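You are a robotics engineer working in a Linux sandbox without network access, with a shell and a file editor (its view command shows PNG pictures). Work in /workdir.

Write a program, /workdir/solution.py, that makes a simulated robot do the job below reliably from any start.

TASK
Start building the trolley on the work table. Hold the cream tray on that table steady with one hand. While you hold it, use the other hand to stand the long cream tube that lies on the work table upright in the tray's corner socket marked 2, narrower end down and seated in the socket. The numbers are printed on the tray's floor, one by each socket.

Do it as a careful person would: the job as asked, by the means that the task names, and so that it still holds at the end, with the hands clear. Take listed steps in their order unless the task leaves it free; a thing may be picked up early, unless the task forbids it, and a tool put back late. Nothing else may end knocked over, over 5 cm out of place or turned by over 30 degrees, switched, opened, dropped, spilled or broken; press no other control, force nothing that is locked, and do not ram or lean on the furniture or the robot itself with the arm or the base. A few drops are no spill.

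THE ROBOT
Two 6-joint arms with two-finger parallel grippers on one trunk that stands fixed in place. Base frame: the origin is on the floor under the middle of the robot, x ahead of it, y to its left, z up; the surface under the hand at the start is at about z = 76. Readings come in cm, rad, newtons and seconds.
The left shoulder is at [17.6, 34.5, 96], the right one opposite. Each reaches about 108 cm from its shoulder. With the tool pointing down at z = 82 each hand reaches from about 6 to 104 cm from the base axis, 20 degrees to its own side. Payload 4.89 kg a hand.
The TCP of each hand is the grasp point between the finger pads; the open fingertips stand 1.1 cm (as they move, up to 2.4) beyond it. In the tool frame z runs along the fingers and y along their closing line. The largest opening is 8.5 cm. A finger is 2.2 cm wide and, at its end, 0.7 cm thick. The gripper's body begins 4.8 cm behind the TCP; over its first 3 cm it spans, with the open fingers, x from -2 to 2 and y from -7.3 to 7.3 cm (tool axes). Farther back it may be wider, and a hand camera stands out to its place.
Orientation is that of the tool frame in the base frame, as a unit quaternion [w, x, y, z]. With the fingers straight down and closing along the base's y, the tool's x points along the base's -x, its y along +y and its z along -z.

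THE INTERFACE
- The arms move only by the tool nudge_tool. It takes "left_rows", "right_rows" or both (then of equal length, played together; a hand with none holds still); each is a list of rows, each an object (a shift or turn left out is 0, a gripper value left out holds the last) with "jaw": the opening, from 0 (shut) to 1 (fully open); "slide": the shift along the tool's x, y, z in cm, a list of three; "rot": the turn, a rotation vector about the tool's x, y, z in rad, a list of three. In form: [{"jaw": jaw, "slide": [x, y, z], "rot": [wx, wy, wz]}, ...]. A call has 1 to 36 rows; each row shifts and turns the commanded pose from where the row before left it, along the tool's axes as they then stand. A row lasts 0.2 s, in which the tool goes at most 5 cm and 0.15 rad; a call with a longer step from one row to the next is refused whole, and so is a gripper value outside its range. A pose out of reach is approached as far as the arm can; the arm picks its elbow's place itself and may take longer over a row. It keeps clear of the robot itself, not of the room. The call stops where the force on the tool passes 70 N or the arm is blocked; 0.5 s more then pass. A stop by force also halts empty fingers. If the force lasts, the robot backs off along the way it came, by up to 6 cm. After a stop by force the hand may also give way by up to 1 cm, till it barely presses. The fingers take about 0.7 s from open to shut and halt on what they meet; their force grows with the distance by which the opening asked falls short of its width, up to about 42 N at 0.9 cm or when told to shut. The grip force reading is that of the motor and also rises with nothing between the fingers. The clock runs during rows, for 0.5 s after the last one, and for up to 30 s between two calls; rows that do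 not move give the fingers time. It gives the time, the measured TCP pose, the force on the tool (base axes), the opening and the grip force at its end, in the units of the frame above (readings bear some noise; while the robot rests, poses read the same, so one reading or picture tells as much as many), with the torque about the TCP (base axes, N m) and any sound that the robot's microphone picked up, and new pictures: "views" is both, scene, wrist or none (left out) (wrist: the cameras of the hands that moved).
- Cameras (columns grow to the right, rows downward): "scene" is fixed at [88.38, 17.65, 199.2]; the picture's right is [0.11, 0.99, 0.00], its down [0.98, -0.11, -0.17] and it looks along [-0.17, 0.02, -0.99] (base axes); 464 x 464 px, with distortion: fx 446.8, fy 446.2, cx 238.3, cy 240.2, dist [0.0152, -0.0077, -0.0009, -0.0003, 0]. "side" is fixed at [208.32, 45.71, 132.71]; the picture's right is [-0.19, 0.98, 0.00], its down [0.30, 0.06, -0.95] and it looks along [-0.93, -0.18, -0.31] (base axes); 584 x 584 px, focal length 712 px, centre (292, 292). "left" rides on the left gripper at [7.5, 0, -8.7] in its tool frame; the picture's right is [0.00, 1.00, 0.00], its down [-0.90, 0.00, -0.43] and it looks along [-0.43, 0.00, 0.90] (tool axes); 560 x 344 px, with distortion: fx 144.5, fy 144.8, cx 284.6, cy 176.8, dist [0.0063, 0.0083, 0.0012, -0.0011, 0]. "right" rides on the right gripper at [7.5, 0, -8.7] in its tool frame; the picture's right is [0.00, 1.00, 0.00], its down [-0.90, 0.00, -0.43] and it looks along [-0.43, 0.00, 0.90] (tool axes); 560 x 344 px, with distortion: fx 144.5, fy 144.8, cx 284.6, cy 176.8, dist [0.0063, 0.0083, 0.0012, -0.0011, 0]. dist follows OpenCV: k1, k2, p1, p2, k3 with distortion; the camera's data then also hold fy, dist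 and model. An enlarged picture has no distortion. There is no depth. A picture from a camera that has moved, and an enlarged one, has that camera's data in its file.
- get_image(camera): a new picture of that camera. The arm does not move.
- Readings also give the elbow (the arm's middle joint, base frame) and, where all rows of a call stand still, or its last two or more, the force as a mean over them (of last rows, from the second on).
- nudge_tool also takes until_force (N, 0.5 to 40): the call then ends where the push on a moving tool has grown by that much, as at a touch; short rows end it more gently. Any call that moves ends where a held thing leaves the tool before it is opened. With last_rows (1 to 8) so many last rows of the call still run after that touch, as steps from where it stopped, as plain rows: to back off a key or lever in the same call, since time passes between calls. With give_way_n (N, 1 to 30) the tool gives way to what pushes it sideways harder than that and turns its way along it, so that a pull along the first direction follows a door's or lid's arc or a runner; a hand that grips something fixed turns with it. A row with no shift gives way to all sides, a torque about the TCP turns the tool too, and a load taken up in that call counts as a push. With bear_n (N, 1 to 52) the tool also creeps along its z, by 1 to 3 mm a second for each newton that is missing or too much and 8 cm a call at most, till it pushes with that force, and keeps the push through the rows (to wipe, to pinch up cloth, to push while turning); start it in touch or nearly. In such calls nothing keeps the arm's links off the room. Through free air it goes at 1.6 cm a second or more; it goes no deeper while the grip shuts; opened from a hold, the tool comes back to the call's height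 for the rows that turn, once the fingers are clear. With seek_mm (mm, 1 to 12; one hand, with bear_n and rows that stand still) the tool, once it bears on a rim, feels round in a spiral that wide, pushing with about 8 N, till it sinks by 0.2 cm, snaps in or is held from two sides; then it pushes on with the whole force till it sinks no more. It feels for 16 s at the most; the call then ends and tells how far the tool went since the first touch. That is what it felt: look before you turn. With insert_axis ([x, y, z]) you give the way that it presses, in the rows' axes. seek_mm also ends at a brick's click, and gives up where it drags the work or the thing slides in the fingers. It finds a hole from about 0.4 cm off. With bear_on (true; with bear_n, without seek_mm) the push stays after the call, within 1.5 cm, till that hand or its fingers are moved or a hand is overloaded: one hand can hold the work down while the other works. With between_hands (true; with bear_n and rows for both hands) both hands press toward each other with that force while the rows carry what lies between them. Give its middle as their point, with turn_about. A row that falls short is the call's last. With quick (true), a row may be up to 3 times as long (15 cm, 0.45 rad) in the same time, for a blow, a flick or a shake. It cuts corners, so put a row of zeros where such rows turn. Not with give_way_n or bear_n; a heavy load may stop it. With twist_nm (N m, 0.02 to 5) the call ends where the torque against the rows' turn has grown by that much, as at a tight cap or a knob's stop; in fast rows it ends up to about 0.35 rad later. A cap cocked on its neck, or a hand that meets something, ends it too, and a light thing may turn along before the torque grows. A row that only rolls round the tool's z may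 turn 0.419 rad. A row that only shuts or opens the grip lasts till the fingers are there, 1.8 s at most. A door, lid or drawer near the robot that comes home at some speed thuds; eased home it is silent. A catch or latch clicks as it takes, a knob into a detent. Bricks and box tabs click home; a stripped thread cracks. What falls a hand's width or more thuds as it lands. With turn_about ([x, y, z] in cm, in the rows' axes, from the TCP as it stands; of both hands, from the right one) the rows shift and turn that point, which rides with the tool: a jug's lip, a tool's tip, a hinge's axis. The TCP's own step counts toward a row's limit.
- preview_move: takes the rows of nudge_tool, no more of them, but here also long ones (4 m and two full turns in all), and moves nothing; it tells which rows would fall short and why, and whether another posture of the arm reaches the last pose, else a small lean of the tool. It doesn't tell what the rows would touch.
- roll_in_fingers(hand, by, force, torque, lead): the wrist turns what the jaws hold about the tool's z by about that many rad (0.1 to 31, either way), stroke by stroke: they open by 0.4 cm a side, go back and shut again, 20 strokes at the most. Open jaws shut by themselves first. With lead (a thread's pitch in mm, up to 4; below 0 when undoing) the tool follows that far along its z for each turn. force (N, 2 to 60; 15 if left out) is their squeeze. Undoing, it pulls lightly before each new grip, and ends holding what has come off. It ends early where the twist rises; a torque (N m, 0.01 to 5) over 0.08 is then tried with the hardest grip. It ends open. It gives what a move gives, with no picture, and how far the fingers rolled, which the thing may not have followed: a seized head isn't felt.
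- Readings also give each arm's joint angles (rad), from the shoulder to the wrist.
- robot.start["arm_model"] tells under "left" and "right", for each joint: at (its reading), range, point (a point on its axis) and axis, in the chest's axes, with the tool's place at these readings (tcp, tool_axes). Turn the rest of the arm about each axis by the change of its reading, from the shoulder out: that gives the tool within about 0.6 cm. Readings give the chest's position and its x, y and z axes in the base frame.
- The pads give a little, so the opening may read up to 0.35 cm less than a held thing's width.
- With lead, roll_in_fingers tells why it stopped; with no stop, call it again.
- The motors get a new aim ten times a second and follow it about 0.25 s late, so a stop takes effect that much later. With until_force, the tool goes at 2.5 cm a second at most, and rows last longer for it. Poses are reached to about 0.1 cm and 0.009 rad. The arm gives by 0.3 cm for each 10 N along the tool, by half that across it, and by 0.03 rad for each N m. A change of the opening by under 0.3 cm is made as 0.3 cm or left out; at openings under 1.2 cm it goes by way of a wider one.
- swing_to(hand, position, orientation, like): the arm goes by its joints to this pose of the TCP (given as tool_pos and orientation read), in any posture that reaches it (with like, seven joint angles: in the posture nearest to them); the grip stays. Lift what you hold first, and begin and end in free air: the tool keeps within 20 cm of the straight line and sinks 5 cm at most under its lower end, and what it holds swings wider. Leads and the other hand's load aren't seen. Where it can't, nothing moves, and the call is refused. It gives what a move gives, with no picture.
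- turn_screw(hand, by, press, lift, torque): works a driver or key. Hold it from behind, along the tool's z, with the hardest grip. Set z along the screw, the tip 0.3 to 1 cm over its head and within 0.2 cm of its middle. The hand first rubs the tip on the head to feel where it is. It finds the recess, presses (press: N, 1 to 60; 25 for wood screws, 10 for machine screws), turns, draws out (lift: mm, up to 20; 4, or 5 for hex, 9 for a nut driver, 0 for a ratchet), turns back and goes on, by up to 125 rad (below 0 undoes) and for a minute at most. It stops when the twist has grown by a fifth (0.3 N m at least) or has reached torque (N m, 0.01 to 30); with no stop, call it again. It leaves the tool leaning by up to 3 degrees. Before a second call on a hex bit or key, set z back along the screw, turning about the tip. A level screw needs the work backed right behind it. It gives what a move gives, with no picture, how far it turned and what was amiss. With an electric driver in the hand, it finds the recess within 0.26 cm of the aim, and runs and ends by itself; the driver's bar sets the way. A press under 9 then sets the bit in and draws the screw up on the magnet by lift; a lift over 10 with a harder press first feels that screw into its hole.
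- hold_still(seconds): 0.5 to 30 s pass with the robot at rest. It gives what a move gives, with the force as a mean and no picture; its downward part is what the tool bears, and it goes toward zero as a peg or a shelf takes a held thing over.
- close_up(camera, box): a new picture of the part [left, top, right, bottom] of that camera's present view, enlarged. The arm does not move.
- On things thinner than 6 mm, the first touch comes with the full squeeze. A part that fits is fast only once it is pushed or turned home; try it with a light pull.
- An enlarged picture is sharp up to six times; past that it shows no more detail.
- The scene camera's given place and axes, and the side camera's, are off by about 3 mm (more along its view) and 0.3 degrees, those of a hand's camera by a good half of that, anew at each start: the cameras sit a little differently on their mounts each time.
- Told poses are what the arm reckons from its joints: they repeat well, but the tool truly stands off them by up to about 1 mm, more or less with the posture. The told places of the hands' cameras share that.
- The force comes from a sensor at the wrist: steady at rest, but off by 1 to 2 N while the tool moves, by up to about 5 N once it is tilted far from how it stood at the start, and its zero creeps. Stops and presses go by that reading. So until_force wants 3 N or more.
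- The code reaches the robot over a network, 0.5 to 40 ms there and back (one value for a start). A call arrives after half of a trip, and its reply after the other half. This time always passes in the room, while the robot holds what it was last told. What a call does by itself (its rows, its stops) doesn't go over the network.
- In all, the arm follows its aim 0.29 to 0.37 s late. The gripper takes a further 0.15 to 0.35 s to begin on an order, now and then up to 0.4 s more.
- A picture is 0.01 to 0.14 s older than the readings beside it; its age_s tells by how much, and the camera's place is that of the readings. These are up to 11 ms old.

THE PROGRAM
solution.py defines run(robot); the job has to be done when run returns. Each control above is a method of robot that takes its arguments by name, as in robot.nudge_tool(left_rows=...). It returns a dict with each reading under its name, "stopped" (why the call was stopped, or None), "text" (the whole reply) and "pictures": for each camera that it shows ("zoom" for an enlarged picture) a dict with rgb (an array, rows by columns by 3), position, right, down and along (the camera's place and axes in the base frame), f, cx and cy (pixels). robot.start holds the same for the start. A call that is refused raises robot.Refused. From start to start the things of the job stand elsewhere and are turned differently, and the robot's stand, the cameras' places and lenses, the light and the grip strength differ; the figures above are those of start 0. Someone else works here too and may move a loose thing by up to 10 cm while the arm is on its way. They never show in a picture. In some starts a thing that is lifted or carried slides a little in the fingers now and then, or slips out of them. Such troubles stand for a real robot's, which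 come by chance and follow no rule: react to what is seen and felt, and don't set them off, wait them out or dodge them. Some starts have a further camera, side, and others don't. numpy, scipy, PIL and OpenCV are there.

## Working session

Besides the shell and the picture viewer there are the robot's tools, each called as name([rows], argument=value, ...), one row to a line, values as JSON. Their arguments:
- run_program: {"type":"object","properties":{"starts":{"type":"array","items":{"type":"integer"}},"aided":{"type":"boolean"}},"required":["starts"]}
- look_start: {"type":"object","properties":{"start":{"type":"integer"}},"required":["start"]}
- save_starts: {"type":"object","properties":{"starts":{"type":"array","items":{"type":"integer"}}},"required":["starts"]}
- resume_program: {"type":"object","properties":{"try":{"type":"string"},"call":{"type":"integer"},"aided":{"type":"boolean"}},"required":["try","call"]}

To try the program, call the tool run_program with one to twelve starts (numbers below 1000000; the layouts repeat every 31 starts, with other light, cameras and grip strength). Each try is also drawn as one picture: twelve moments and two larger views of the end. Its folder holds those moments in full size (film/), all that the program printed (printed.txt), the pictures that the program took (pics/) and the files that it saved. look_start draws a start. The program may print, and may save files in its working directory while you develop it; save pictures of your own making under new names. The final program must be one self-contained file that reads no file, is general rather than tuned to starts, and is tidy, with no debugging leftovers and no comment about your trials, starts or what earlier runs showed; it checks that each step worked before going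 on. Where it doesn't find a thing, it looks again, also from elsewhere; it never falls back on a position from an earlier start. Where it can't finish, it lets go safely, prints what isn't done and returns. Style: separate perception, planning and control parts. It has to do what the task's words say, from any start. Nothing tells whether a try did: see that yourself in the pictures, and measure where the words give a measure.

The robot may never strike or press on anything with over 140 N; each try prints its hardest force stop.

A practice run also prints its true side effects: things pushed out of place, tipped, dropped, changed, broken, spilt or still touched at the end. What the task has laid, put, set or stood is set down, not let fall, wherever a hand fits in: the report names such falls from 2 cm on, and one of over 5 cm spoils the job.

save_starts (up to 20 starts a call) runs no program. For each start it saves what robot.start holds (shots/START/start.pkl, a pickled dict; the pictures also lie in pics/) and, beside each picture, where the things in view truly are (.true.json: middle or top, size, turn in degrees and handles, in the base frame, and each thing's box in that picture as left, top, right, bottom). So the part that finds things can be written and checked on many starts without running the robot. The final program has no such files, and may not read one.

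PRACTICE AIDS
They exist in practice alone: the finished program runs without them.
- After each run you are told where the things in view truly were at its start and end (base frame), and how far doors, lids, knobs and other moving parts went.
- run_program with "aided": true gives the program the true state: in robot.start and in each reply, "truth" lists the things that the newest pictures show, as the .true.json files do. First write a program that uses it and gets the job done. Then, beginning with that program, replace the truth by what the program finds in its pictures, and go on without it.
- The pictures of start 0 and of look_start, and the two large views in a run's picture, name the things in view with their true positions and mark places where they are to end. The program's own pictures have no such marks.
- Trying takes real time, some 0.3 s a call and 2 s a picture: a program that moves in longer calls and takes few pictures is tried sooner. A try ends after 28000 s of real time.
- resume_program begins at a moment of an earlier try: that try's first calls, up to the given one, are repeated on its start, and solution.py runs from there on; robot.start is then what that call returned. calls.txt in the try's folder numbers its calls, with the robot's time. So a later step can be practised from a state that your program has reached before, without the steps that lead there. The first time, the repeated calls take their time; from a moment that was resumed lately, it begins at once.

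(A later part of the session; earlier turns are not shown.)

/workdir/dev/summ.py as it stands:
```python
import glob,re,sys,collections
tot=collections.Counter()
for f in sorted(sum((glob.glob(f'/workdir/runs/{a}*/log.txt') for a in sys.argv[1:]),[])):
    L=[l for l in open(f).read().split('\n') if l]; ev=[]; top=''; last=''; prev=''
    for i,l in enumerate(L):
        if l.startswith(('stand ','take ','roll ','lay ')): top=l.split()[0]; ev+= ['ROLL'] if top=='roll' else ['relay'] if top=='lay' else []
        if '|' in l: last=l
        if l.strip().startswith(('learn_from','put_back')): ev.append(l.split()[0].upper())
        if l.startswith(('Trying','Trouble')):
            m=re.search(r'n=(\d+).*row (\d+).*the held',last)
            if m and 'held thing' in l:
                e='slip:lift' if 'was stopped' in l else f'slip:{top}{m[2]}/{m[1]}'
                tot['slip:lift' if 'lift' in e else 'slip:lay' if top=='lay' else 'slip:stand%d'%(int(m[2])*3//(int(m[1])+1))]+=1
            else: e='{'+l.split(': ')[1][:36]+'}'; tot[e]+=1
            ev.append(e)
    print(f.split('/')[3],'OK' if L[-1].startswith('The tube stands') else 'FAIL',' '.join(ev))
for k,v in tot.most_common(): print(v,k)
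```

```bash
cd /workdir/dev; python summ.py 058; grep -v '^ *[|#]' /workdir/runs/058_start433/log.txt | cut -c1-200 | tail -150
```

```text
058_start427 OK slip:lift relay slip:stand6/12 {the tube is no longer where it was s} relay slip:lay6/20
058_start428 OK {the tube is no longer where it was s} relay
058_start429 OK {the tube is no longer where it was s}
058_start430 OK slip:lift slip:stand10/14 slip:stand21/36 slip:lift slip:stand5/5 LEARN_FROM_RIM
058_start431 OK 
058_start432 OK relay {the tube is no longer where it was s} LEARN_FROM_RIM
058_start433 FAIL slip:lift slip:lift relay slip:lay9/24 slip:lift relay {the right jaws read 0.0 cm, not the } slip:lift slip:stand12/12 {the tube is no longer where it was s} {the tube is no longer where it was s} {the tube is no longer where it was s} ROLL {the tube is no longer where it was s} {the tube is no longer where it was s} {the tube is no longer where it was s} {the tube is no longer where it was s} ROLL {the tube is no longer where it was s} {the tube is no longer where it was s} {the tube is no longer where it was s} {the tube is no longer where it was s} ROLL {the tube is no longer where it was s} {the tube is no longer where it was s} {the tube is no longer where it was s} {the tube is no longer where it was s} ROLL {the tube is no longer where it was s} {the tube is no longer where it was s} {the tube is no longer where it was s} {the tube is no longer where it was s} ROLL {the tube is no longer where it was s} {the tube is no longer where it was s} {the tube is no longer where it was s} {the tube is no longer where it was s} ROLL {the tube is no longer where it was s} {the tube is no longer where it was s} {the tube is no longer where it was s} {the tube is no longer where it was s} ROLL {the tube is no longer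 where it was s} {the tube is no longer where it was s} {the tube is no longer where it was s} {the tube is no longer where it was s} ROLL {the tube is no longer where it was s} {the tube is no longer where it was s} {the tube is no longer where it was s} {the tube is no longer where it was s} ROLL {the tube is no longer where it was s} {the tube is no longer where it was s} {the tube is no longer where it was s} {the tube is no longer where it was s} ROLL {the tube is no longer where it was s} {the tube is no longer where it was s} {the tube is no longer where it was s} {the tube is no longer where it was s}
058_start500 OK relay slip:stand16/19 {the left jaws read 0.0 cm, not the t} {the right hand was stopped} {the right hand was stopped} {the right hand was stopped} ROLL slip:lift relay slip:lift slip:lift slip:stand8/12
058_start501 OK {the tube is no longer where it was s} slip:stand10/23 slip:lift {the left jaws read 2.8 cm, not the t}
058_start502 OK {the tube is no longer where it was s} relay
058_start503 OK 
058_start504 OK relay
49 {the tube is no longer where it was s}
11 slip:lift
4 slip:stand1
4 slip:stand2
3 {the right hand was stopped}
2 slip:lay
1 {the right jaws read 0.0 cm, not the }
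1 {the left jaws read 0.0 cm, not the t}
1 {the left jaws read 2.8 cm, not the t}
    refine -> Fit(Tube([75.58 21.8  81.92],[0.684 0.73  0.002]) body=84/88:0.19 spigot=3/12:1.60 collar=0/12:2.00 tip=11/11:0.15 butt=10/11:0.43)
  find_tube -> (Tube([51.4  -2.45 77.94],[-0.71  -0.666 -0.229]), Room)
  withdraw 
take left Grip(17.0,30,1,8.5)
    refine -> Fit(Tube([51.41 -2.92 79.37],[-0.685 -0.697 -0.211]) body=29/44:0.79 spigot=6/12:1.01 collar=0/0:2.00 tip=8/11:0.78 butt=0/0:2.00)
  tube_under -> None
Trouble: the tube is no longer where it was seen.
withdraw 
survey 
    refine -> Fit(Tray([84.6  26.59],135.5,s=[90.36 55.98]) ring=69/80:0.64 wall=98/128:0.61)
  find_tray -> Tray([84.6  26.59],135.5,s=[90.36 55.98])
    refine -> Fit(Tube([76.35 20.94 85.79],[0.712 0.67  0.211]) body=86/88:0.26 spigot=6/12:1.27 collar=12/12:0.54 tip=5/11:1.17 butt=8/11:0.93)
    refine -> Fit(Tube([76.37 20.95 85.82],[0.712 0.67  0.21 ]) body=86/88:0.26 spigot=6/12:1.27 collar=12/12:0.52 tip=5/11:1.16 butt=8/11:0.94)
    refine -> Fit(Tube([75.64 21.79 82.1 ],[0.684 0.729 0.005]) body=86/88:0.16 spigot=3/12:1.66 collar=0/12:2.00 tip=11/11:0.11 butt=11/11:0.41)
    refine -> Fit(Tube([50.38 -3.51 78.21],[-0.712 -0.671 -0.208]) body=87/88:0.25 spigot=12/12:0.63 collar=9/12:0.73 tip=11/11:0.43 butt=1/11:1.86)
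    refine -> Fit(Tube([52.38 -3.07 82.07],[-0.684 -0.73  -0.001]) body=87/88:0.15 spigot=12/12:0.07 collar=12/12:0.38 tip=11/11:0.09 butt=11/11:0.20)
    refine -> Fit(Tube([52.38 -3.07 82.06],[-0.684 -0.73  -0.001]) body=87/88:0.15 spigot=12/12:0.07 collar=12/12:0.38 tip=11/11:0.10 butt=11/11:0.20)
    refine -> Fit(Tube([75.59 21.8  81.94],[0.684 0.73  0.002]) body=86/88:0.16 spigot=3/12:1.65 collar=0/12:2.00 tip=11/11:0.12 butt=11/11:0.42)
  find_tube -> (Tube([51.4  -2.45 77.94],[-0.709 -0.667 -0.229]), Room)
  withdraw 
roll left Grip(17.0,30,1,0.0) [ 0.68 -0.73  0.  ]
    refine -> Fit(Tube([51.43 -2.92 79.3 ],[-0.684 -0.697 -0.217]) body=29/43:0.77 spigot=6/12:1.03 collar=0/0:2.00 tip=8/11:0.79 butt=0/0:2.00)
  tube_under -> None
Trouble: the tube is no longer where it was seen.
withdraw 
survey 
    refine -> Fit(Tray([84.6  26.59],135.5,s=[90.36 55.98]) ring=71/80:0.63 wall=96/128:0.61)
  find_tray -> Tray([84.6  26.59],135.5,s=[90.36 55.98])
    refine -> Fit(Tube([76.36 20.94 85.79],[0.713 0.669 0.211]) body=86/88:0.26 spigot=6/12:1.37 collar=12/12:0.56 tip=5/11:1.17 butt=6/11:1.06)
    refine -> Fit(Tube([76.75 21.31 85.93],[0.712 0.671 0.208]) body=84/88:0.30 spigot=6/12:1.43 collar=12/12:0.51 tip=9/11:0.55 butt=0/11:2.00)
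    refine -> Fit(Tube([75.51 21.33 82.81],[0.694 0.718 0.052]) body=87/88:0.09 spigot=1/12:1.68 collar=0/12:2.00 tip=7/11:1.04 butt=11/11:0.28)
    refine -> Fit(Tube([50.4  -3.5  78.24],[-0.712 -0.671 -0.207]) body=86/88:0.27 spigot=12/12:0.66 collar=11/12:0.42 tip=11/11:0.42 butt=0/11:2.00)
    refine -> Fit(Tube([52.38 -3.07 82.07],[-0.684 -0.73  -0.002]) body=88/88:0.13 spigot=12/12:0.07 collar=12/12:0.31 tip=11/11:0.09 butt=11/11:0.19)
    refine -> Fit(Tube([52.38 -3.07 82.06],[-0.684 -0.73  -0.002]) body=88/88:0.13 spigot=12/12:0.07 collar=12/12:0.31 tip=11/11:0.09 butt=11/11:0.19)
    refine -> Fit(Tube([75.59 21.79 81.95],[0.684 0.73  0.002]) body=86/88:0.17 spigot=3/12:1.68 collar=0/12:2.00 tip=11/11:0.13 butt=11/11:0.43)
  find_tube -> (Tube([51.4  -2.45 77.94],[-0.71  -0.667 -0.229]), Room)
  withdraw 
stand Roles(left,9,0.54) Grip(12.0,30,1,8.5)
  take left Grip(12.0,30,1,8.5)
      refine -> Fit(Tube([52.21 -2.28 80.33],[-0.683 -0.701 -0.203]) body=17/26:0.76 spigot=6/12:1.04 collar=0/0:2.00 tip=8/11:0.87 butt=0/0:2.00)
    tube_under -> None
Trouble: the tube is no longer where it was seen.
withdraw 
survey 
    refine -> Fit(Tray([84.6  26.59],135.5,s=[90.36 55.98]) ring=71/80:0.63 wall=98/128:0.61)
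  find_tray -> Tray([84.6  26.59],135.5,s=[90.36 55.98])
    refine -> Fit(Tube([76.35 20.94 85.78],[0.712 0.669 0.211]) body=85/88:0.28 spigot=4/12:1.59 collar=12/12:0.56 tip=5/11:1.17 butt=8/11:0.88)
    refine -> Fit(Tube([76.75 21.31 85.92],[0.712 0.671 0.207]) body=86/88:0.26 spigot=6/12:1.33 collar=12/12:0.51 tip=10/11:0.53 butt=0/11:2.00)
    refine -> Fit(Tube([75.51 21.34 82.8 ],[0.694 0.719 0.052]) body=84/88:0.14 spigot=0/12:1.79 collar=0/12:2.00 tip=7/11:1.04 butt=11/11:0.27)
    refine -> Fit(Tube([50.41 -3.5  78.26],[-0.712 -0.671 -0.206]) body=87/88:0.25 spigot=12/12:0.69 collar=10/12:0.58 tip=11/11:0.44 butt=1/11:1.84)
    refine -> Fit(Tube([52.37 -3.07 82.06],[-0.684 -0.73  -0.002]) body=84/88:0.19 spigot=12/12:0.05 collar=12/12:0.43 tip=11/11:0.08 butt=11/11:0.20)
    refine -> Fit(Tube([52.37 -3.07 82.05],[-0.684 -0.73  -0.002]) body=84/88:0.19 spigot=12/12:0.06 collar=12/12:0.43 tip=11/11:0.08 butt=11/11:0.20)
    refine -> Fit(Tube([75.58 21.8  81.95],[0.684 0.73  0.003]) body=85/88:0.18 spigot=0/12:1.86 collar=0/12:2.00 tip=11/11:0.12 butt=11/11:0.41)
  find_tube -> (Tube([51.4  -2.45 77.94],[-0.709 -0.667 -0.229]), Room)
  withdraw 
stand Roles(left,9,0.54) Grip(12.0,30,1,5.0)
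  take left Grip(12.0,30,1,5.0)
      refine -> Fit(Tube([52.22 -2.23 80.51],[-0.685 -0.701 -0.199]) body=18/25:0.68 spigot=6/12:1.03 collar=0/0:2.00 tip=9/11:0.83 butt=0/0:2.00)
    tube_under -> None
Trouble: the tube is no longer where it was seen.
withdraw 
survey 
    refine -> Fit(Tray([84.6  26.59],135.5,s=[90.36 55.98]) ring=71/80:0.63 wall=98/128:0.61)
  find_tray -> Tray([84.6  26.59],135.5,s=[90.36 55.98])
    refine -> Fit(Tube([76.35 20.93 85.77],[0.713 0.669 0.21 ]) body=87/88:0.25 spigot=3/12:1.70 collar=12/12:0.55 tip=5/11:1.17 butt=7/11:0.91)
    refine -> Fit(Tube([76.75 21.32 85.91],[0.712 0.672 0.203]) body=86/88:0.26 spigot=6/12:1.35 collar=12/12:0.48 tip=10/11:0.52 butt=0/11:2.00)
    refine -> Fit(Tube([75.64 21.79 82.09],[0.684 0.729 0.005]) body=85/88:0.17 spigot=0/12:1.93 collar=0/12:2.00 tip=11/11:0.13 butt=9/11:0.42)
    refine -> Fit(Tube([50.4  -3.5  78.25],[-0.712 -0.671 -0.206]) body=87/88:0.25 spigot=12/12:0.67 collar=11/12:0.49 tip=11/11:0.43 butt=0/11:2.00)
    refine -> Fit(Tube([52.38 -3.07 82.06],[-0.684 -0.73  -0.001]) body=86/88:0.14 spigot=12/12:0.04 collar=12/12:0.41 tip=11/11:0.09 butt=11/11:0.21)
    refine -> Fit(Tube([52.37 -3.07 82.05],[-0.684 -0.73  -0.002]) body=86/88:0.14 spigot=12/12:0.04 collar=12/12:0.41 tip=11/11:0.09 butt=11/11:0.21)
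    refine -> Fit(Tube([75.58 21.8  81.94],[0.684 0.73  0.002]) body=85/88:0.17 spigot=0/12:1.95 collar=0/12:2.00 tip=11/11:0.13 butt=9/11:0.43)
  find_tube -> (Tube([51.4  -2.45 77.94],[-0.709 -0.667 -0.229]), Room)
  withdraw 
take left Grip(17.0,30,1,8.5)
    refine -> Fit(Tube([51.41 -2.91 79.34],[-0.685 -0.696 -0.214]) body=29/44:0.81 spigot=6/12:1.02 collar=0/0:2.00 tip=8/11:0.79 butt=0/0:2.00)
  tube_under -> None
Trouble: the tube is no longer where it was seen.
withdraw 
survey 
    refine -> Fit(Tray([84.6  26.59],135.5,s=[90.36 55.99]) ring=69/80:0.64 wall=98/128:0.61)
  find_tray -> Tray([84.6  26.59],135.5,s=[90.36 55.99])
    refine -> Fit(Tube([76.35 20.94 85.77],[0.712 0.67  0.21 ]) body=88/88:0.23 spigot=5/12:1.42 collar=12/12:0.55 tip=5/11:1.18 butt=7/11:0.97)
    refine -> Fit(Tube([76.75 21.32 85.9 ],[0.712 0.671 0.207]) body=85/88:0.28 spigot=6/12:1.34 collar=12/12:0.50 tip=10/11:0.53 butt=0/11:2.00)
    refine -> Fit(Tube([75.79 21.73 82.6 ],[0.687 0.727 0.018]) body=86/88:0.15 spigot=2/12:1.66 collar=0/12:2.00 tip=11/11:0.11 butt=11/11:0.43)
    refine -> Fit(Tube([50.41 -3.5  78.26],[-0.712 -0.671 -0.206]) body=87/88:0.26 spigot=12/12:0.67 collar=10/12:0.59 tip=11/11:0.44 butt=0/11:2.00)
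    refine -> Fit(Tube([52.37 -3.07 82.06],[-0.683 -0.73  -0.001]) body=85/88:0.16 spigot=12/12:0.05 collar=12/12:0.38 tip=11/11:0.08 butt=11/11:0.20)
    refine -> Fit(Tube([52.37 -3.07 82.05],[-0.684 -0.73  -0.001]) body=85/88:0.16 spigot=12/12:0.05 collar=12/12:0.38 tip=11/11:0.08 butt=11/11:0.20)
    refine -> Fit(Tube([75.58 21.8  81.92],[0.684 0.73  0.002]) body=86/88:0.15 spigot=4/12:1.50 collar=0/12:2.00 tip=11/11:0.11 butt=10/11:0.42)
  find_tube -> (Tube([51.4  -2.45 77.94],[-0.71  -0.667 -0.229]), Room)
  withdraw 
roll left Grip(17.0,30,1,0.0) [ 0.68 -0.73  0.  ]
    refine -> Fit(Tube([51.42 -2.92 79.34],[-0.684 -0.697 -0.214]) body=29/44:0.80 spigot=6/12:1.02 collar=0/0:2.00 tip=8/11:0.80 butt=0/0:2.00)
  tube_under -> None
Trouble: the tube is no longer where it was seen.
withdraw 
survey 
    refine -> Fit(Tray([84.6  26.59],135.5,s=[90.36 55.98]) ring=71/80:0.63 wall=96/128:0.61)
  find_tray -> Tray([84.6  26.59],135.5,s=[90.36 55.98])
    refine -> Fit(Tube([76.35 20.94 85.78],[0.713 0.669 0.211]) body=86/88:0.25 spigot=3/12:1.72 collar=12/12:0.55 tip=5/11:1.17 butt=7/11:0.99)
    refine -> Fit(Tube([76.75 21.31 85.91],[0.712 0.671 0.207]) body=86/88:0.25 spigot=6/12:1.37 collar=12/12:0.53 tip=10/11:0.55 butt=0/11:2.00)
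    refine -> Fit(Tube([75.8  21.73 82.61],[0.687 0.726 0.018]) body=85/88:0.17 spigot=3/12:1.58 collar=0/12:2.00 tip=11/11:0.11 butt=11/11:0.43)
    refine -> Fit(Tube([50.4  -3.5  78.25],[-0.712 -0.671 -0.206]) body=87/88:0.25 spigot=12/12:0.68 collar=9/12:0.72 tip=11/11:0.45 butt=0/11:2.00)
    refine -> Fit(Tube([52.38 -3.07 82.07],[-0.684 -0.73  -0.002]) body=84/88:0.19 spigot=12/12:0.05 collar=12/12:0.39 tip=11/11:0.07 butt=11/11:0.18)
    refine -> Fit(Tube([52.38 -3.07 82.06],[-0.684 -0.73  -0.002]) body=84/88:0.19 spigot=12/12:0.05 collar=12/12:0.39 tip=11/11:0.08 butt=11/11:0.18)
    refine -> Fit(Tube([75.59 21.79 81.94],[0.684 0.73  0.002]) body=85/88:0.18 spigot=4/12:1.63 collar=0/12:2.00 tip=11/11:0.12 butt=9/11:0.41)
  find_tube -> (Tube([51.4  -2.45 77.94],[-0.709 -0.667 -0.229]), Room)
  withdraw 
stand Roles(left,9,0.54) Grip(12.0,30,1,8.5)
  take left Grip(12.0,30,1,8.5)
      refine -> Fit(Tube([52.22 -2.28 80.33],[-0.684 -0.701 -0.203]) body=18/26:0.73 spigot=6/12:1.05 collar=0/0:2.00 tip=9/11:0.83 butt=0/0:2.00)
    tube_under -> None
Trouble: the tube is no longer where it was seen.
withdraw 
survey 
    refine -> Fit(Tray([84.6  26.59],135.5,s=[90.36 55.98]) ring=72/80:0.63 wall=96/128:0.61)
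  find_tray -> Tray([84.6  26.59],135.5,s=[90.36 55.98])
    refine -> Fit(Tube([76.36 20.94 85.78],[0.712 0.669 0.211]) body=84/88:0.29 spigot=3/12:1.68 collar=12/12:0.56 tip=5/11:1.17 butt=7/11:0.96)
    refine -> Fit(Tube([76.37 20.95 85.81],[0.712 0.67  0.21 ]) body=84/88:0.29 spigot=3/12:1.67 collar=12/12:0.55 tip=5/11:1.14 butt=7/11:0.98)
    refine -> Fit(Tube([75.51 21.34 82.81],[0.694 0.719 0.052]) body=85/88:0.13 spigot=0/12:1.89 collar=0/12:2.00 tip=7/11:1.04 butt=11/11:0.27)
    refine -> Fit(Tube([50.4  -3.51 78.25],[-0.712 -0.671 -0.207]) body=86/88:0.26 spigot=12/12:0.66 collar=8/12:0.87 tip=11/11:0.44 butt=0/11:2.00)
    refine -> Fit(Tube([52.37 -3.07 82.06],[-0.684 -0.73  -0.002]) body=84/88:0.20 spigot=12/12:0.06 collar=12/12:0.36 tip=11/11:0.08 butt=11/11:0.19)
    refine -> Fit(Tube([52.37 -3.07 82.05],[-0.684 -0.73  -0.002]) body=84/88:0.20 spigot=12/12:0.06 collar=12/12:0.36 tip=11/11:0.09 butt=11/11:0.19)
    refine -> Fit(Tube([75.58 21.79 81.94],[0.684 0.73  0.002]) body=83/88:0.22 spigot=2/12:1.73 collar=0/12:2.00 tip=11/11:0.12 butt=11/11:0.42)
  find_tube -> (Tube([51.4  -2.45 77.94],[-0.71  -0.667 -0.229]), Room)
  withdraw 
stand Roles(left,9,0.54) Grip(12.0,30,1,5.0)
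  take left Grip(12.0,30,1,5.0)
      refine -> Fit(Tube([52.23 -2.29 80.35],[-0.684 -0.7   -0.204]) body=18/25:0.70 spigot=6/12:1.02 collar=0/0:2.00 tip=8/11:0.90 butt=0/0:2.00)
    tube_under -> None
Trouble: the tube is no longer where it was seen.
withdraw 
survey 
    refine -> Fit(Tray([84.6  26.59],135.5,s=[90.36 55.98]) ring=70/80:0.63 wall=98/128:0.61)
  find_tray -> Tray([84.6  26.59],135.5,s=[90.36 55.98])
    refine -> Fit(Tube([76.35 20.94 85.78],[0.713 0.669 0.211]) body=85/88:0.28 spigot=4/12:1.54 collar=12/12:0.53 tip=5/11:1.17 butt=5/11:1.18)
    refine -> Fit(Tube([76.75 21.31 85.92],[0.712 0.671 0.208]) body=85/88:0.27 spigot=5/12:1.37 collar=12/12:0.49 tip=10/11:0.53 butt=0/11:2.00)
    refine -> Fit(Tube([75.51 21.33 82.82],[0.694 0.718 0.052]) body=86/88:0.11 spigot=0/12:1.84 collar=0/12:2.00 tip=7/11:1.05 butt=11/11:0.27)
    refine -> Fit(Tube([50.4  -3.5  78.24],[-0.712 -0.671 -0.207]) body=87/88:0.26 spigot=12/12:0.68 collar=9/12:0.73 tip=11/11:0.43 butt=0/11:2.00)
    refine -> Fit(Tube([52.38 -3.07 82.07],[-0.684 -0.73  -0.002]) body=86/88:0.16 spigot=12/12:0.07 collar=12/12:0.44 tip=11/11:0.08 butt=11/11:0.20)
    refine -> Fit(Tube([52.38 -3.07 82.06],[-0.684 -0.73  -0.002]) body=86/88:0.16 spigot=12/12:0.07 collar=12/12:0.43 tip=11/11:0.08 butt=11/11:0.20)
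    refine -> Fit(Tube([75.59 21.8  81.95],[0.684 0.73  0.002]) body=86/88:0.16 spigot=1/12:1.70 collar=0/12:2.00 tip=11/11:0.13 butt=10/11:0.41)
  find_tube -> (Tube([51.4  -2.45 77.94],[-0.71  -0.667 -0.229]), Room)
  withdraw 
take left Grip(17.0,30,1,8.5)
    refine -> Fit(Tube([51.46 -2.97 79.37],[-0.684 -0.698 -0.212]) body=29/44:0.79 spigot=6/12:1.04 collar=0/0:2.00 tip=8/11:0.80 butt=0/0:2.00)
  tube_under -> None
Trouble: the tube is no longer where it was seen.
withdraw 
withdraw 
Not done: the tube isn't seen standing in the socket.
```

View /workdir/runs/058_start433/film.png

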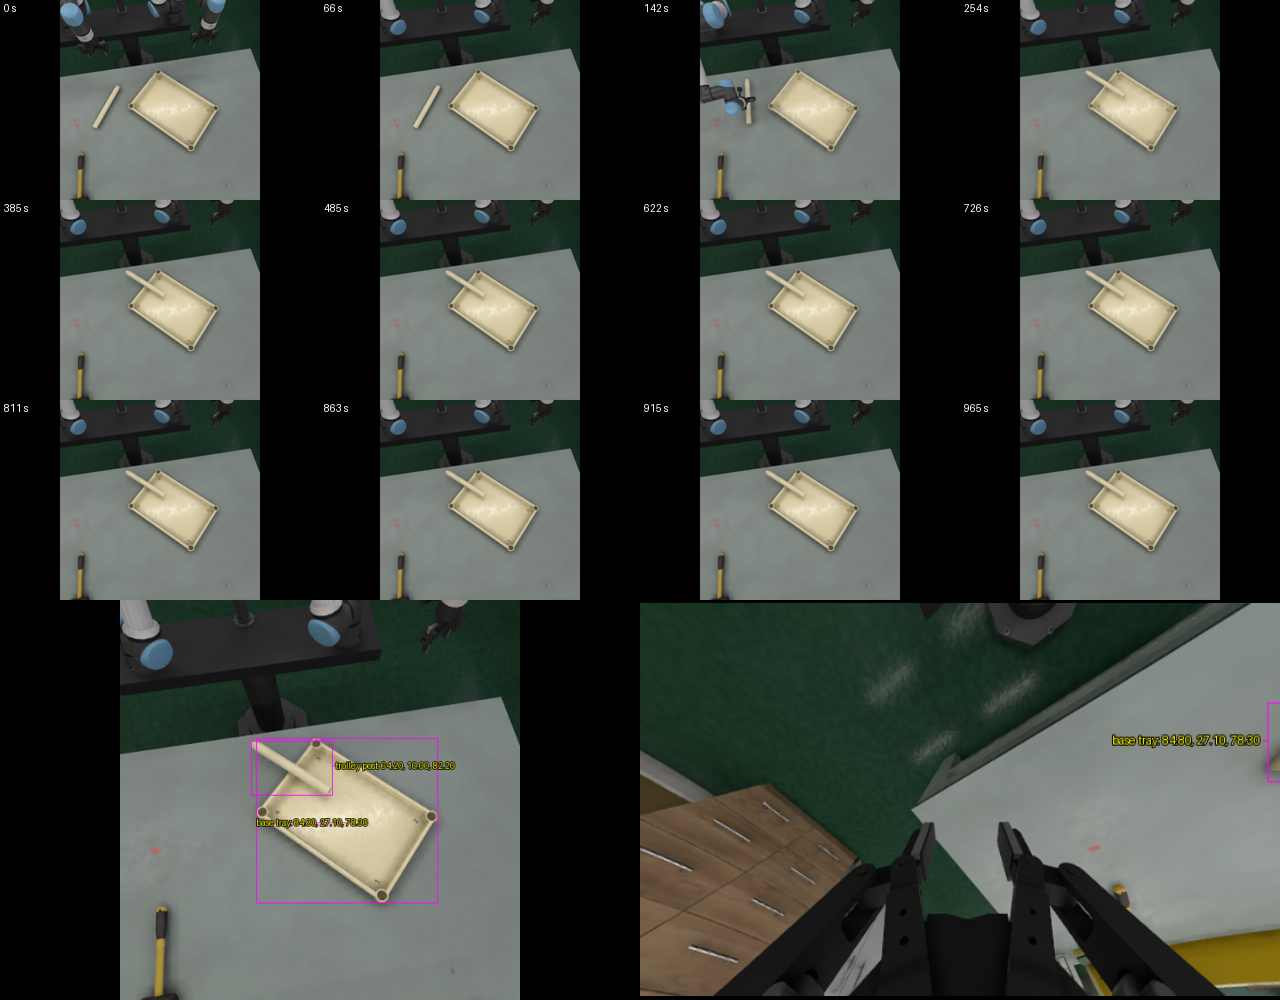

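```bash
cd /workdir/dev; cat parts/10_geometry.py
```

```text
# ======================================================================================
# Geometry
# ======================================================================================

def unit(vector):
    return vector / np.linalg.norm(vector)


def level(angle):
    """The horizontal unit vector with this azimuth."""
    return np.array([np.cos(angle), np.sin(angle), 0.0])


def azimuth(vector):
    return float(np.arctan2(vector[1], vector[0]))


def level_distance(a, b):
    """How far apart two places are, seen from above."""
    return float(np.hypot(*(a - b)[:2]))


def angle_between(a, b):
    return float(np.arccos(np.clip(unit(a) @ unit(b), -1.0, 1.0)))


def on_sight_line(eye, points, height):
    """Where the lines from an eye through points reach a height."""
    return eye + (points - eye) * (height - eye[2]) / (points[..., 2:] - eye[2])


def turn_matrix(rotation_vector):
    return Rotation.from_rotvec(rotation_vector).as_matrix()


def turn_onto(a, b):
    """The least rotation that takes the direction a to the direction b."""
    axis = np.cross(a, b)
    size = np.linalg.norm(axis)
    return np.eye(3) if size < 1e-9 else turn_matrix(axis / size * angle_between(a, b))


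def segment_distances(a0, a1, b0, b1):
    """The distance of every segment a0-a1 from every segment b0-b1."""
    u, v = (a1 - a0)[:, None], (b1 - b0)[None]
    w = a0[:, None] - b0[None]
    uu, vv, uv = (u * u).sum(-1) + 1e-9, (v * v).sum(-1) + 1e-9, (u * v).sum(-1)
    uw, vw = (u * w).sum(-1), (v * w).sum(-1)
    s = np.clip((uv * vw - vv * uw) / (uu * vv - uv * uv + 1e-9), 0, 1)
    t = np.clip((uv * s + vw) / vv, 0, 1)
    s = np.clip((uv * t - uw) / uu, 0, 1)
    return np.linalg.norm(w + s[..., None] * u - t[..., None] * v, axis=-1)


def capsule_gap(first, second):
    """The least gap between two sets of capsules, each a row of end, end, radius."""
    distances = segment_distances(first[:, :3], first[:, 3:6], second[:, :3], second[:, 3:6])
    return float((distances - first[:, 6, None] - second[None, :, 6]).min())


def capsule(a, b, radius):
    return np.concatenate([a, b, [radius]])


@dataclass(frozen=True, eq=False)
class Pose:
    """A place and a rotation matrix whose columns are the tool's axes."""
    place: np.ndarray
    axes: np.ndarray

    def __matmul__(self, other):
        return Pose(self.place + self.axes @ other.place, self.axes @ other.axes)

    def inverse(self):
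        return Pose(-self.axes.T @ self.place, self.axes.T)

    def shifted(self, shift):
        return Pose(self.place + shift, self.axes)

    def turned(self, turn, about):
        return Pose(about + turn @ (self.place - about), turn @ self.axes)

    def step_to(self, other):
        """The shift and the rotation vector, both in this pose's axes, that lead to other."""
        return (self.axes.T @ (other.place - self.place),
                Rotation.from_matrix(self.axes.T @ other.axes).as_rotvec())

    def line_to(self, other, stride):
        """Poses along the straight line to other, no more than stride apart."""
        shift, turn = self.step_to(other)
        count = int(max(np.linalg.norm(shift) / stride, np.linalg.norm(turn) / 0.08)) + 1
        return [Pose(self.place + self.axes @ shift * k, self.axes @ turn_matrix(turn * k))
                for k in np.arange(1, count + 1) / count]

    def sweep_to(self, other, arch, long_way):
        """Poses on an arch to other that turn about the vertical and tilt no more than needed."""
        turn = other.axes @ self.axes.T
        yaw = np.arctan2(turn[1, 0] - turn[0, 1], turn[0, 0] + turn[1, 1])
        tilt = Rotation.from_matrix(turn_matrix(-yaw * UP) @ turn).as_rotvec()
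        yaw -= long_way * np.copysign(2 * np.pi, yaw)
        return [Pose(self.place + k * (other.place - self.place) + arch * np.sin(np.pi * k) * UP,
                     turn_matrix(k * yaw * UP) @ turn_matrix(k * tilt) @ self.axes)
                for k in np.linspace(0, 1, 25)]


@dataclass(frozen=True, eq=False)
class Tube:
    """The middle of the tube's narrow end, and the direction in which that end points."""
    tip: np.ndarray
    heading: np.ndarray

    def at(self, distance):
        """The point on the axis at this distance from the tip."""
        return self.tip - distance * self.heading

    @property
    def middle(self):
        return self.at(TUBE_LENGTH / 2)

    def points(self, first=0.0, last=TUBE_LENGTH):
        """Points along the axis between two distances from the tip."""
        return self.at(np.linspace(first, last, 18)[:, None])

    def flipped(self):
        return Tube(self.at(TUBE_LENGTH), -self.heading)

    def seen_from(self, pose):
        return Tube(pose.axes.T @ (self.tip - pose.place), pose.axes.T @ self.heading)

    def carried_by(self, pose):
        return Tube(pose.place + pose.axes @ self.tip, pose.axes @ self.heading)

    def distance_to(self, other):
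        """How far the end that differs most lies from the other tube's."""
        return max(np.linalg.norm(self.at(d) - other.at(d)) for d in (0, TUBE_LENGTH))

    def is_in_line_with(self, other):
        return np.linalg.norm(np.cross(self.points() - other.tip, other.heading), axis=1).max() < 4

    def body(self):
        return capsule(self.at(1.0), self.at(TUBE_LENGTH - 1.0), TUBE_RADIUS)[None]


def lying_tube(middle, angle):
    heading = level(angle)
    centre = np.array([middle[0], middle[1], TABLE_Z + TUBE_RADIUS])
    return Tube(centre + heading * TUBE_LENGTH / 2, heading)


@dataclass(frozen=True, eq=False)
class Tray:
    """The tray's middle at rim height, its turn, and which corner is the wanted socket."""
    middle: np.ndarray
    yaw: float
    wanted: int = 0

    CORNER_SIGNS = np.array([[1, -1], [1, 1], [-1, 1], [-1, -1]])

    @property
    def axes(self):
        return np.column_stack([level(self.yaw), level(self.yaw + np.pi / 2), UP])

    def outward(self, local):
        """Base-frame places of points given in the tray's own axes, from the rim down."""
        return self.middle + np.asarray(local, float) @ self.axes.T

    @property
    def corners(self):
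        return self.outward(np.c_[self.CORNER_SIGNS * SOCKET_GRID, np.zeros(4)])

    @property
    def socket(self):
        return self.corners[self.wanted]

    def moved(self, shift, turn=0.0):
        return replace(self, middle=self.middle + [shift[0], shift[1], 0.0], yaw=self.yaw + turn)

    def distance_to(self, other):
        return float(np.linalg.norm(self.corners - other.corners, axis=1).max())

    def distance_outside(self, points):
        """How far points lie outside the tray's outline, seen from above; negative inside."""
        excess = np.abs(((points - self.middle) @ self.axes)[..., :2]) - SOCKET_GRID
        outside = np.linalg.norm(np.maximum(excess, 0), axis=-1)
        return outside + np.minimum(excess.max(-1), 0) - WALL_OUTSIDE

    def resting(self, tube):
        """The tube as it rests on the table, in the tray or across its walls."""
        heading = level(azimuth(tube.heading))
        stations = np.linspace(-TUBE_LENGTH / 2, TUBE_LENGTH / 2, 69)
        outside = self.distance_outside(tube.middle + stations[:, None] * heading)
        support = np.select([outside > 0, outside > -WALL_OUTSIDE], [TABLE_Z, RIM_Z - 0.2], FLOOR_Z)
        slopes = np.linspace(-0.3, 0.3, 121)
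        heights = (support - slopes[:, None] * stations).max(1) + TUBE_RADIUS
        best = np.argmin(heights + 0.01 * abs(slopes))
        heading = unit(heading + slopes[best] * UP)
        return Tube(np.r_[tube.middle[:2], heights[best]] + heading * TUBE_LENGTH / 2, heading)

    def walls(self):
        """The four walls and the sockets' bosses as capsules that reach up to the rim."""
        ends = self.outward(np.c_[self.CORNER_SIGNS * np.add(SOCKET_GRID, 0.4), [-1.7] * 4])
        return np.array([capsule(ends[k - 1], ends[k], 1.7) for k in range(4)]
                        + [capsule(boss, boss, 2.7) for boss in self.corners - 2 * UP])
```

```bash
cd /workdir/dev; sed -n 1,350p parts/20_perception.py
```

```text
# ======================================================================================
# Perception
# ======================================================================================

CHART_CELL = 0.5
CHART_X, CHART_Y = np.arange(0, 150, CHART_CELL), np.arange(-100, 120, CHART_CELL)
FINGER_SLOPE = 0.09     # a hand camera sees its own gripper from this far down its picture
CLEAR_EDGE = 0.15       # a relative step in brightness or colour that is an edge beyond doubt
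FAINT_EDGE = 0.035
CRISP = 0.15            # the mean miss, in pixels, of an outline on sharp edges
OPEN_GAP = 0.5          # a band this much darker than its sides is a gap
OPEN_BORE = 0.18        # a disc this much darker than its rim is an opening
FIXED = (0, 1)          # the reach and step of an unknown that isn't searched for


@dataclass(frozen=True, eq=False)
class Lens:
    """Where a camera stands, and how it maps places to pixels."""
    pose: Pose
    focal: np.ndarray
    centre: np.ndarray
    distortion: np.ndarray
    size: np.ndarray
    on_hand: bool

    @staticmethod
    def of(picture, camera):
        axes = np.column_stack([picture[name] for name in ("right", "down", "along")])
        return Lens(Pose(np.array(picture["position"]), axes),
                    np.array([picture["f"], picture.get("fy", picture["f"])]),
                    np.array([picture["cx"], picture["cy"]]) - 0.5,
                    np.array(picture.get("dist", np.zeros(5))),
                    np.array(picture["rgb"].shape[1::-1]), camera in HANDS)

    def project(self, points):
        """The pixels of points, and whether each one is in view."""
        local = (points - self.pose.place) @ self.pose.axes
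        depth = np.maximum(local[..., 2], 1e-3)
        x, y = local[..., 0] / depth, local[..., 1] / depth
        r2 = x * x + y * y
        seen = (r2 < 5.0) & (local[..., 2] > 1.0) & (y < (FINGER_SLOPE if self.on_hand else np.inf))
        if self.distortion.any():
            k1, k2, p1, p2, k3 = self.distortion
            r2 = np.minimum(r2, 5.0)
            gain = 1 + r2 * (k1 + r2 * (k2 + r2 * k3))
            x, y = (x * gain + 2 * p1 * x * y + p2 * (r2 + 2 * x * x),
                    y * gain + 2 * p2 * x * y + p1 * (r2 + 2 * y * y))
        pixels = np.stack([x, y], -1) * self.focal + self.centre
        seen &= ((pixels > 2) & (pixels < self.size - 3)).all(-1)
        return np.clip(pixels, -1e4, 1e4), seen

    def box(self, points, margin):
        """The part of the picture that holds the points in view and a margin, or None."""
        pixels, seen = self.project(points)
        if not seen.any():
            return None
        depths = ((points[seen] - self.pose.place) @ self.pose.axes)[:, 2:]
        pad = margin * self.focal / depths
        low = np.maximum((pixels[seen] - pad).min(0), 0)
        high = np.minimum((pixels[seen] + pad).max(0), self.size - 1)
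        return [int(value) for value in (*low, *np.ceil(high))]


class View:
    """A picture as brightness and warmth (red less blue), with its lens."""

    def __init__(self, picture, camera):
        self.camera, self.lens = camera, Lens.of(picture, camera)
        rgb = picture["rgb"].astype(np.float32)
        self.channels = np.dstack([rgb.mean(2) + 8, rgb[..., 0] - rgb[..., 2]])

    @property
    def eye(self):
        return self.lens.pose.place

    def sample(self, pixels):
        """The channels at a two-dimensional array of pixels."""
        return cv2.remap(self.channels, pixels.astype(np.float32), None, cv2.INTER_LINEAR,
                         borderMode=cv2.BORDER_REPLICATE)

    def lightness_at(self, points):
        """The logarithm of the brightness at a two-dimensional array of places."""
        return np.log(self.sample(self.lens.project(points)[0])[..., 0])

    def gradients(self, blur):
        """Both channels' sharp slopes along both picture axes, relative to the brightness."""
        blurred = [cv2.GaussianBlur(self.channels, (0, 0), size) for size in (blur, 3 * blur)]
        narrow, wide = (np.stack(np.gradient(image, axis=(1, 0)), -1) for image in blurred)
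        sharpness = 1 - (np.linalg.norm(wide, axis=(2, 3), keepdims=True)
                         / (np.linalg.norm(narrow, axis=(2, 3), keepdims=True) + 1e-6))
        return narrow * np.maximum(sharpness, 0) * 4 * blur / blurred[1][..., :1, None]


# ---- Outlines: the edges that a thing shows to an eye, for any values of its unknowns -----

def circle(centre, radius, first, second, angles):
    """Points and tangents of circles in the plane of first and second."""
    cosine, sine = np.cos(angles)[..., None], np.sin(angles)[..., None]
    first, second = first[..., None, :], second[..., None, :]
    return (centre[..., None, :] + radius * (cosine * first + sine * second),
            cosine * second - sine * first)


def joined(parts):
    """One array of points and one of tangents from several pairs of them."""
    pairs = [np.broadcast_arrays(*part) for part in parts]
    return tuple(np.concatenate(arrays, -2) for arrays in zip(*pairs))


class TubeOutline:
    """A tube near a guess. Unknowns: shifts along it, sideways and deep; turns in the last two."""

    BODY = np.linspace(SPIGOT_LENGTH + 0.3, TUBE_LENGTH - SPIGOT_LENGTH, 44)
    SPIGOT = np.linspace(0.25, SPIGOT_LENGTH - 0.6, 6)
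    SIDES = ((BODY, TUBE_RADIUS), (SPIGOT, SPIGOT_RADIUS), (TUBE_LENGTH - SPIGOT, TUBE_RADIUS))
    ARC = np.linspace(-1.0, 1.0, 11)
    PARTS = np.repeat(["body", "spigot", "collar", "tip", "butt"],
                      [2 * len(stations) for stations, _ in SIDES] + 2 * [len(ARC)])

    def __init__(self, guess, deep, pivot=TUBE_LENGTH / 2):
        self.guess, self.pivot = guess, pivot
        sideways = unit(np.cross(deep, guess.heading))
        self.frame = np.array([guess.heading, sideways, np.cross(guess.heading, sideways)])

    def thing(self, values):
        heading = self.guess.heading + values[..., 3:] @ self.frame[1:]
        heading = heading / np.linalg.norm(heading, axis=-1, keepdims=True)
        pivot = self.guess.at(self.pivot) + values[..., :3] @ self.frame
        return Tube(pivot + self.pivot * heading, heading)

    def edges(self, values, eye):
        tube = self.thing(values)
        beyond = ((eye - tube.tip) * tube.heading).sum(-1, keepdims=True)
        near = eye - tube.tip - beyond * tube.heading
        distance = np.linalg.norm(near, axis=-1, keepdims=True) + 1e-6
        near = near / distance
        side = np.cross(tube.heading, near)
        parts = []
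        for stations, radius in self.SIDES:
            graze = np.minimum(radius / distance, 0.99)
            for sign in (1, -1):
                start = tube.tip + radius * (graze * near + sign * np.sqrt(1 - graze ** 2) * side)
                parts.append((start[..., None, :] - stations[:, None] * tube.heading[..., None, :],
                              tube.heading[..., None, :]))
        for end, radius, face_seen in ((tube.tip, SPIGOT_RADIUS, beyond > 0),
                                       (tube.at(TUBE_LENGTH), TUBE_RADIUS, beyond < -TUBE_LENGTH)):
            parts.append(circle(end, radius, np.where(face_seen, -near, near), side, self.ARC))
        return joined(parts)


class TrayOutline:
    """A tray near a guess. Unknowns: two shifts and a turn."""

    RING = np.linspace(0, 2 * np.pi, 20, endpoint=False)
    WALL = np.linspace(-0.82, 0.82, 32)
    PARTS = np.repeat(["ring", "wall"], [4 * len(RING), 4 * len(WALL)])

    def __init__(self, guess):
        self.guess = guess

    def thing(self, values):
        return self.guess.moved(values[:2], values[2])

    def edges(self, values, eye):
        middle = self.guess.middle + values[..., :2] @ np.eye(3)[:2]
        yaw = self.guess.yaw + values[..., 2]
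        x = np.stack([np.cos(yaw), np.sin(yaw), 0 * yaw], -1)
        y = np.cross(UP, x)
        parts = [circle(middle + a * x + b * y, MOUTH_RADIUS, x, y, self.RING)
                 for a, b in Tray.CORNER_SIGNS * SOCKET_GRID]
        for out, along, (reach, span) in ((x, y, SOCKET_GRID), (-x, y, SOCKET_GRID),
                                          (y, x, SOCKET_GRID[::-1]), (-y, x, SOCKET_GRID[::-1])):
            face = middle + (reach + WALL_OUTSIDE) * out
            face_seen = ((eye - face) * out).sum(-1, keepdims=True) > 0
            face = face - np.where(face_seen, RIM_Z - TABLE_Z - 0.3, 0.7) * UP
            parts.append((face[..., None, :] + span * self.WALL[:, None] * along[..., None, :],
                          along[..., None, :]))
        return joined(parts)


class MouthOutline:
    """A socket's chamfered mouth near a guess. Unknowns: shifts across and along the sight line."""

    RING = np.linspace(0, 2 * np.pi, 60, endpoint=False)
    FAR_SIDE = np.linspace(-1.5, 1.5, 30)
    PARTS = np.repeat(["ring", "bore"], [len(RING), len(FAR_SIDE)])

    def __init__(self, guess, eye):
        self.guess = guess
        self.away = level(azimuth(guess - eye))
        self.sideways = np.cross(UP, self.away)
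        self.frame = np.array([self.away, self.sideways, unit(guess - eye)])

    def thing(self, values):
        return self.guess + values @ self.frame

    def edges(self, values, eye):
        centre = self.thing(values)
        return joined([circle(centre, MOUTH_RADIUS, self.away, self.sideways, self.RING),
                       circle(centre - CHAMFER * UP, MOUTH_RADIUS - CHAMFER, self.away,
                              self.sideways, self.FAR_SIDE)])


# ---- Fitting outlines to the edges in pictures --------------------------------------------

@dataclass(frozen=True, eq=False)
class Fit:
    """A fitted thing, which points of its outline were in view, and how far each missed an edge."""
    thing: object
    parts: np.ndarray
    seen: np.ndarray
    misses: np.ndarray

    def _misses(self, parts):
        """The misses of these parts' points in view; with no part named, of all."""
        return self.misses[self.seen & np.isin(self.parts, parts or self.parts)]

    def count(self, *parts):
        return int((self._misses(parts) < 1.2).sum())

    def share(self, *parts):
        return self.count(*parts) / max(1, len(self._misses(parts)))

    def error(self, *parts):
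        """The mean miss in pixels, a point with no edge counting as two."""
        misses = np.minimum(self._misses(parts), 2.0)
        return float(misses.mean()) if len(misses) else 2.0


def edges_in(view, outline, values):
    """An outline's pixels, its normals there, and which of them are in view."""
    points, tangents = outline.edges(values, view.eye)
    pixels, seen = view.lens.project(points)
    along = view.lens.project(points + 0.02 * tangents)[0] - pixels
    along /= np.linalg.norm(along, axis=-1, keepdims=True) + 1e-9
    return pixels, along[..., ::-1] * [1, -1], seen


def grid_of(*spans):
    """All combinations of values within +-reach, for pairs of reach and step."""
    values = [step * np.arange(-round(reach / step), round(reach / step) + 1)
              for reach, step in spans]
    return np.array(list(itertools.product(*values)))


def scan(view, outline, candidates, blur):
    """How well each candidate's outline lies on edges; a part counts by the root of its size."""
    gradients = view.gradients(blur)
    parts = [outline.PARTS == name for name in np.unique(outline.PARTS)]
    scores = []
    for some in np.array_split(candidates, len(candidates) // 2000 + 1):
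        pixels, normals, seen = edges_in(view, outline, some)
        columns, rows = np.moveaxis(np.rint(pixels * seen[..., None]).astype(int), -1, 0)
        steps = np.linalg.norm((gradients[rows, columns] * normals[..., None, :]).sum(-1), axis=-1)
        steps = np.tanh(steps / CLEAR_EDGE) * seen
        scores.append(sum(np.sqrt(part.sum()) * steps[:, part].sum(1)
                          / np.maximum(seen[:, part].sum(1), 0.3 * part.sum()) for part in parts))
    return np.concatenate(scores)


def nearest_edges(view, pixels, normals, reach):
    """For each pixel, how far along its normal the likeliest edge lies, and its height."""
    offsets = np.arange(-reach - 7, reach + 7.1, 0.5)
    line = pixels[:, None] + offsets[:, None] * normals[:, None]
    along = normals[:, None, ::-1] * [1, -1]
    profile = np.mean([view.sample(line + k * along) for k in (-2, -1, 0, 1, 2)], axis=0)
    slopes = [ndimage.gaussian_filter1d(profile, blur, axis=1, order=1) for blur in (2.0, 6.0)]
    narrow, wide = np.linalg.norm(slopes, axis=-1)
    steps = 8.5 * np.maximum(narrow - wide, 0) / profile[..., 0].mean(1, keepdims=True)
    peaks = ((steps >= np.roll(steps, 1, 1)) & (steps > np.roll(steps, -1, 1))
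             & (steps > 0.3 * ndimage.maximum_filter1d(steps, 17, axis=1))
             & (abs(offsets) <= reach))
    best = np.argmax(peaks * steps * np.exp(-(offsets / reach) ** 2), axis=1)
    rows = np.arange(len(best))
    before, top, after = (steps[rows, best + k] for k in (-1, 0, 1))
    between = 0.25 * (before - after) / np.minimum(before - 2 * top + after, -1e-9)
    return offsets[best] + np.clip(between, -0.25, 0.25), top * peaks[rows, best]


def refine(view, outline, start, spreads, reach=5.0, hidden=None):
    """Draws an outline onto the edges near it; spreads tell how well each unknown is known."""
    values = start = np.zeros(len(spreads)) + start
    for width in (reach, max(0.6 * reach, 2.0), 2.0, 2.0):
        pixels, normals, seen = edges_in(view, outline, values)
        if hidden:
            seen &= ~hidden(outline.edges(values, view.eye)[0], view.eye)
        offsets, steps = nearest_edges(view, pixels, normals, width)
        weights = seen * (steps > FAINT_EDGE) * np.sqrt(np.minimum(steps / CLEAR_EDGE, 1))

        def misses(trial):
            moved = view.lens.project(outline.edges(trial, view.eye)[0])[0]
            return ((moved - pixels) * normals).sum(1) - offsets

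        def residuals(trial):
            miss = misses(trial) / (0.3 * width)
            pulls = weights * 0.3 * width * np.sign(miss) * np.sqrt(np.log1p(miss ** 2))
            return np.r_[pulls, (trial - start) / spreads]

        values = least_squares(residuals, values, x_scale=spreads, max_nfev=12).x
    return Fit(outline.thing(values), outline.PARTS, seen,
               np.where(weights > 0, abs(misses(values)), np.inf))


def search(view, outline, spans, spreads, blur=2.0, hidden=None):
    """The best fit of an outline near its guess; spans give each unknown's reach and step."""
    candidates = grid_of(*spans)
    start = candidates[np.argmax(scan(view, outline, candidates, blur))]
    return refine(view, outline, start, spreads, 2.5 * blur, hidden)


# ---- The table as seen from above ---------------------------------------------------------

def box_kernel(length, width, angle, offset=0.0, reach=36.0):
    """The chart cells of a turned rectangle, set off sideways from the kernel's middle."""
    steps = np.arange(-reach, reach + 0.01, CHART_CELL)
    x, y = np.meshgrid(steps, steps, indexing="ij")
    along, across = x * np.cos(angle) + y * np.sin(angle), y * np.cos(angle) - x * np.sin(angle)
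    inside = (np.clip((length / 2 - abs(along)) / CHART_CELL + 0.5, 0, 1)
              * np.clip((width / 2 - abs(across - offset)) / CHART_CELL + 0.5, 0, 1))
    return inside.astype(np.float32)


def mean_over(image, kernel):
    return cv2.filter2D(image.astype(np.float32), -1, kernel / kernel.sum(),
                        borderType=cv2.BORDER_CONSTANT)


class Chart:
    """A view laid out on a level plane, with colours taken relative to the table's."""

    def __init__(self, view, height):
        x, y = np.meshgrid(CHART_X, CHART_Y, indexing="ij")
        self.eye, self.places = view.eye, np.dstack([x, y, np.full_like(x, height)])
        pixels, self.seen = view.lens.project(self.places)
        self.seen &= np.linalg.norm(self.places - view.eye, axis=-1) < 2.6 * (view.eye[2] - height)
        brightness, warmth = np.moveaxis(view.sample(pixels), -1, 0)
        channels = np.dstack([np.log(brightness), warmth / brightness])
        known = channels[self.seen] if self.seen.any() else channels[0]
        light = known[known[:, 0] >= np.percentile(known[:, 0], 70) - 0.5]
        grey = np.percentile(light[:, 1], 35)
        table = np.median(light[abs(light[:, 1] - grey) < 0.06], axis=0)
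        self.lightness, self.warmth = np.moveaxis(channels - table, -1, 0)
        self.cream = (np.clip((self.warmth - 0.07) / 0.08, 0, 1) * (self.warmth < 0.5)
                      * (self.lightness > -0.45) * self.seen)
        self.bare = (abs(self.warmth) < 0.1) & (abs(self.lightness) < 0.55) & self.seen

    def rough_tray(self):
        """The tray's likeliest place and turn, and the share of its outline that agrees."""
        length, width = 2 * (np.add(SOCKET_GRID, WALL_OUTSIDE))
        other = self.bare & (self.cream < 0.2)
```

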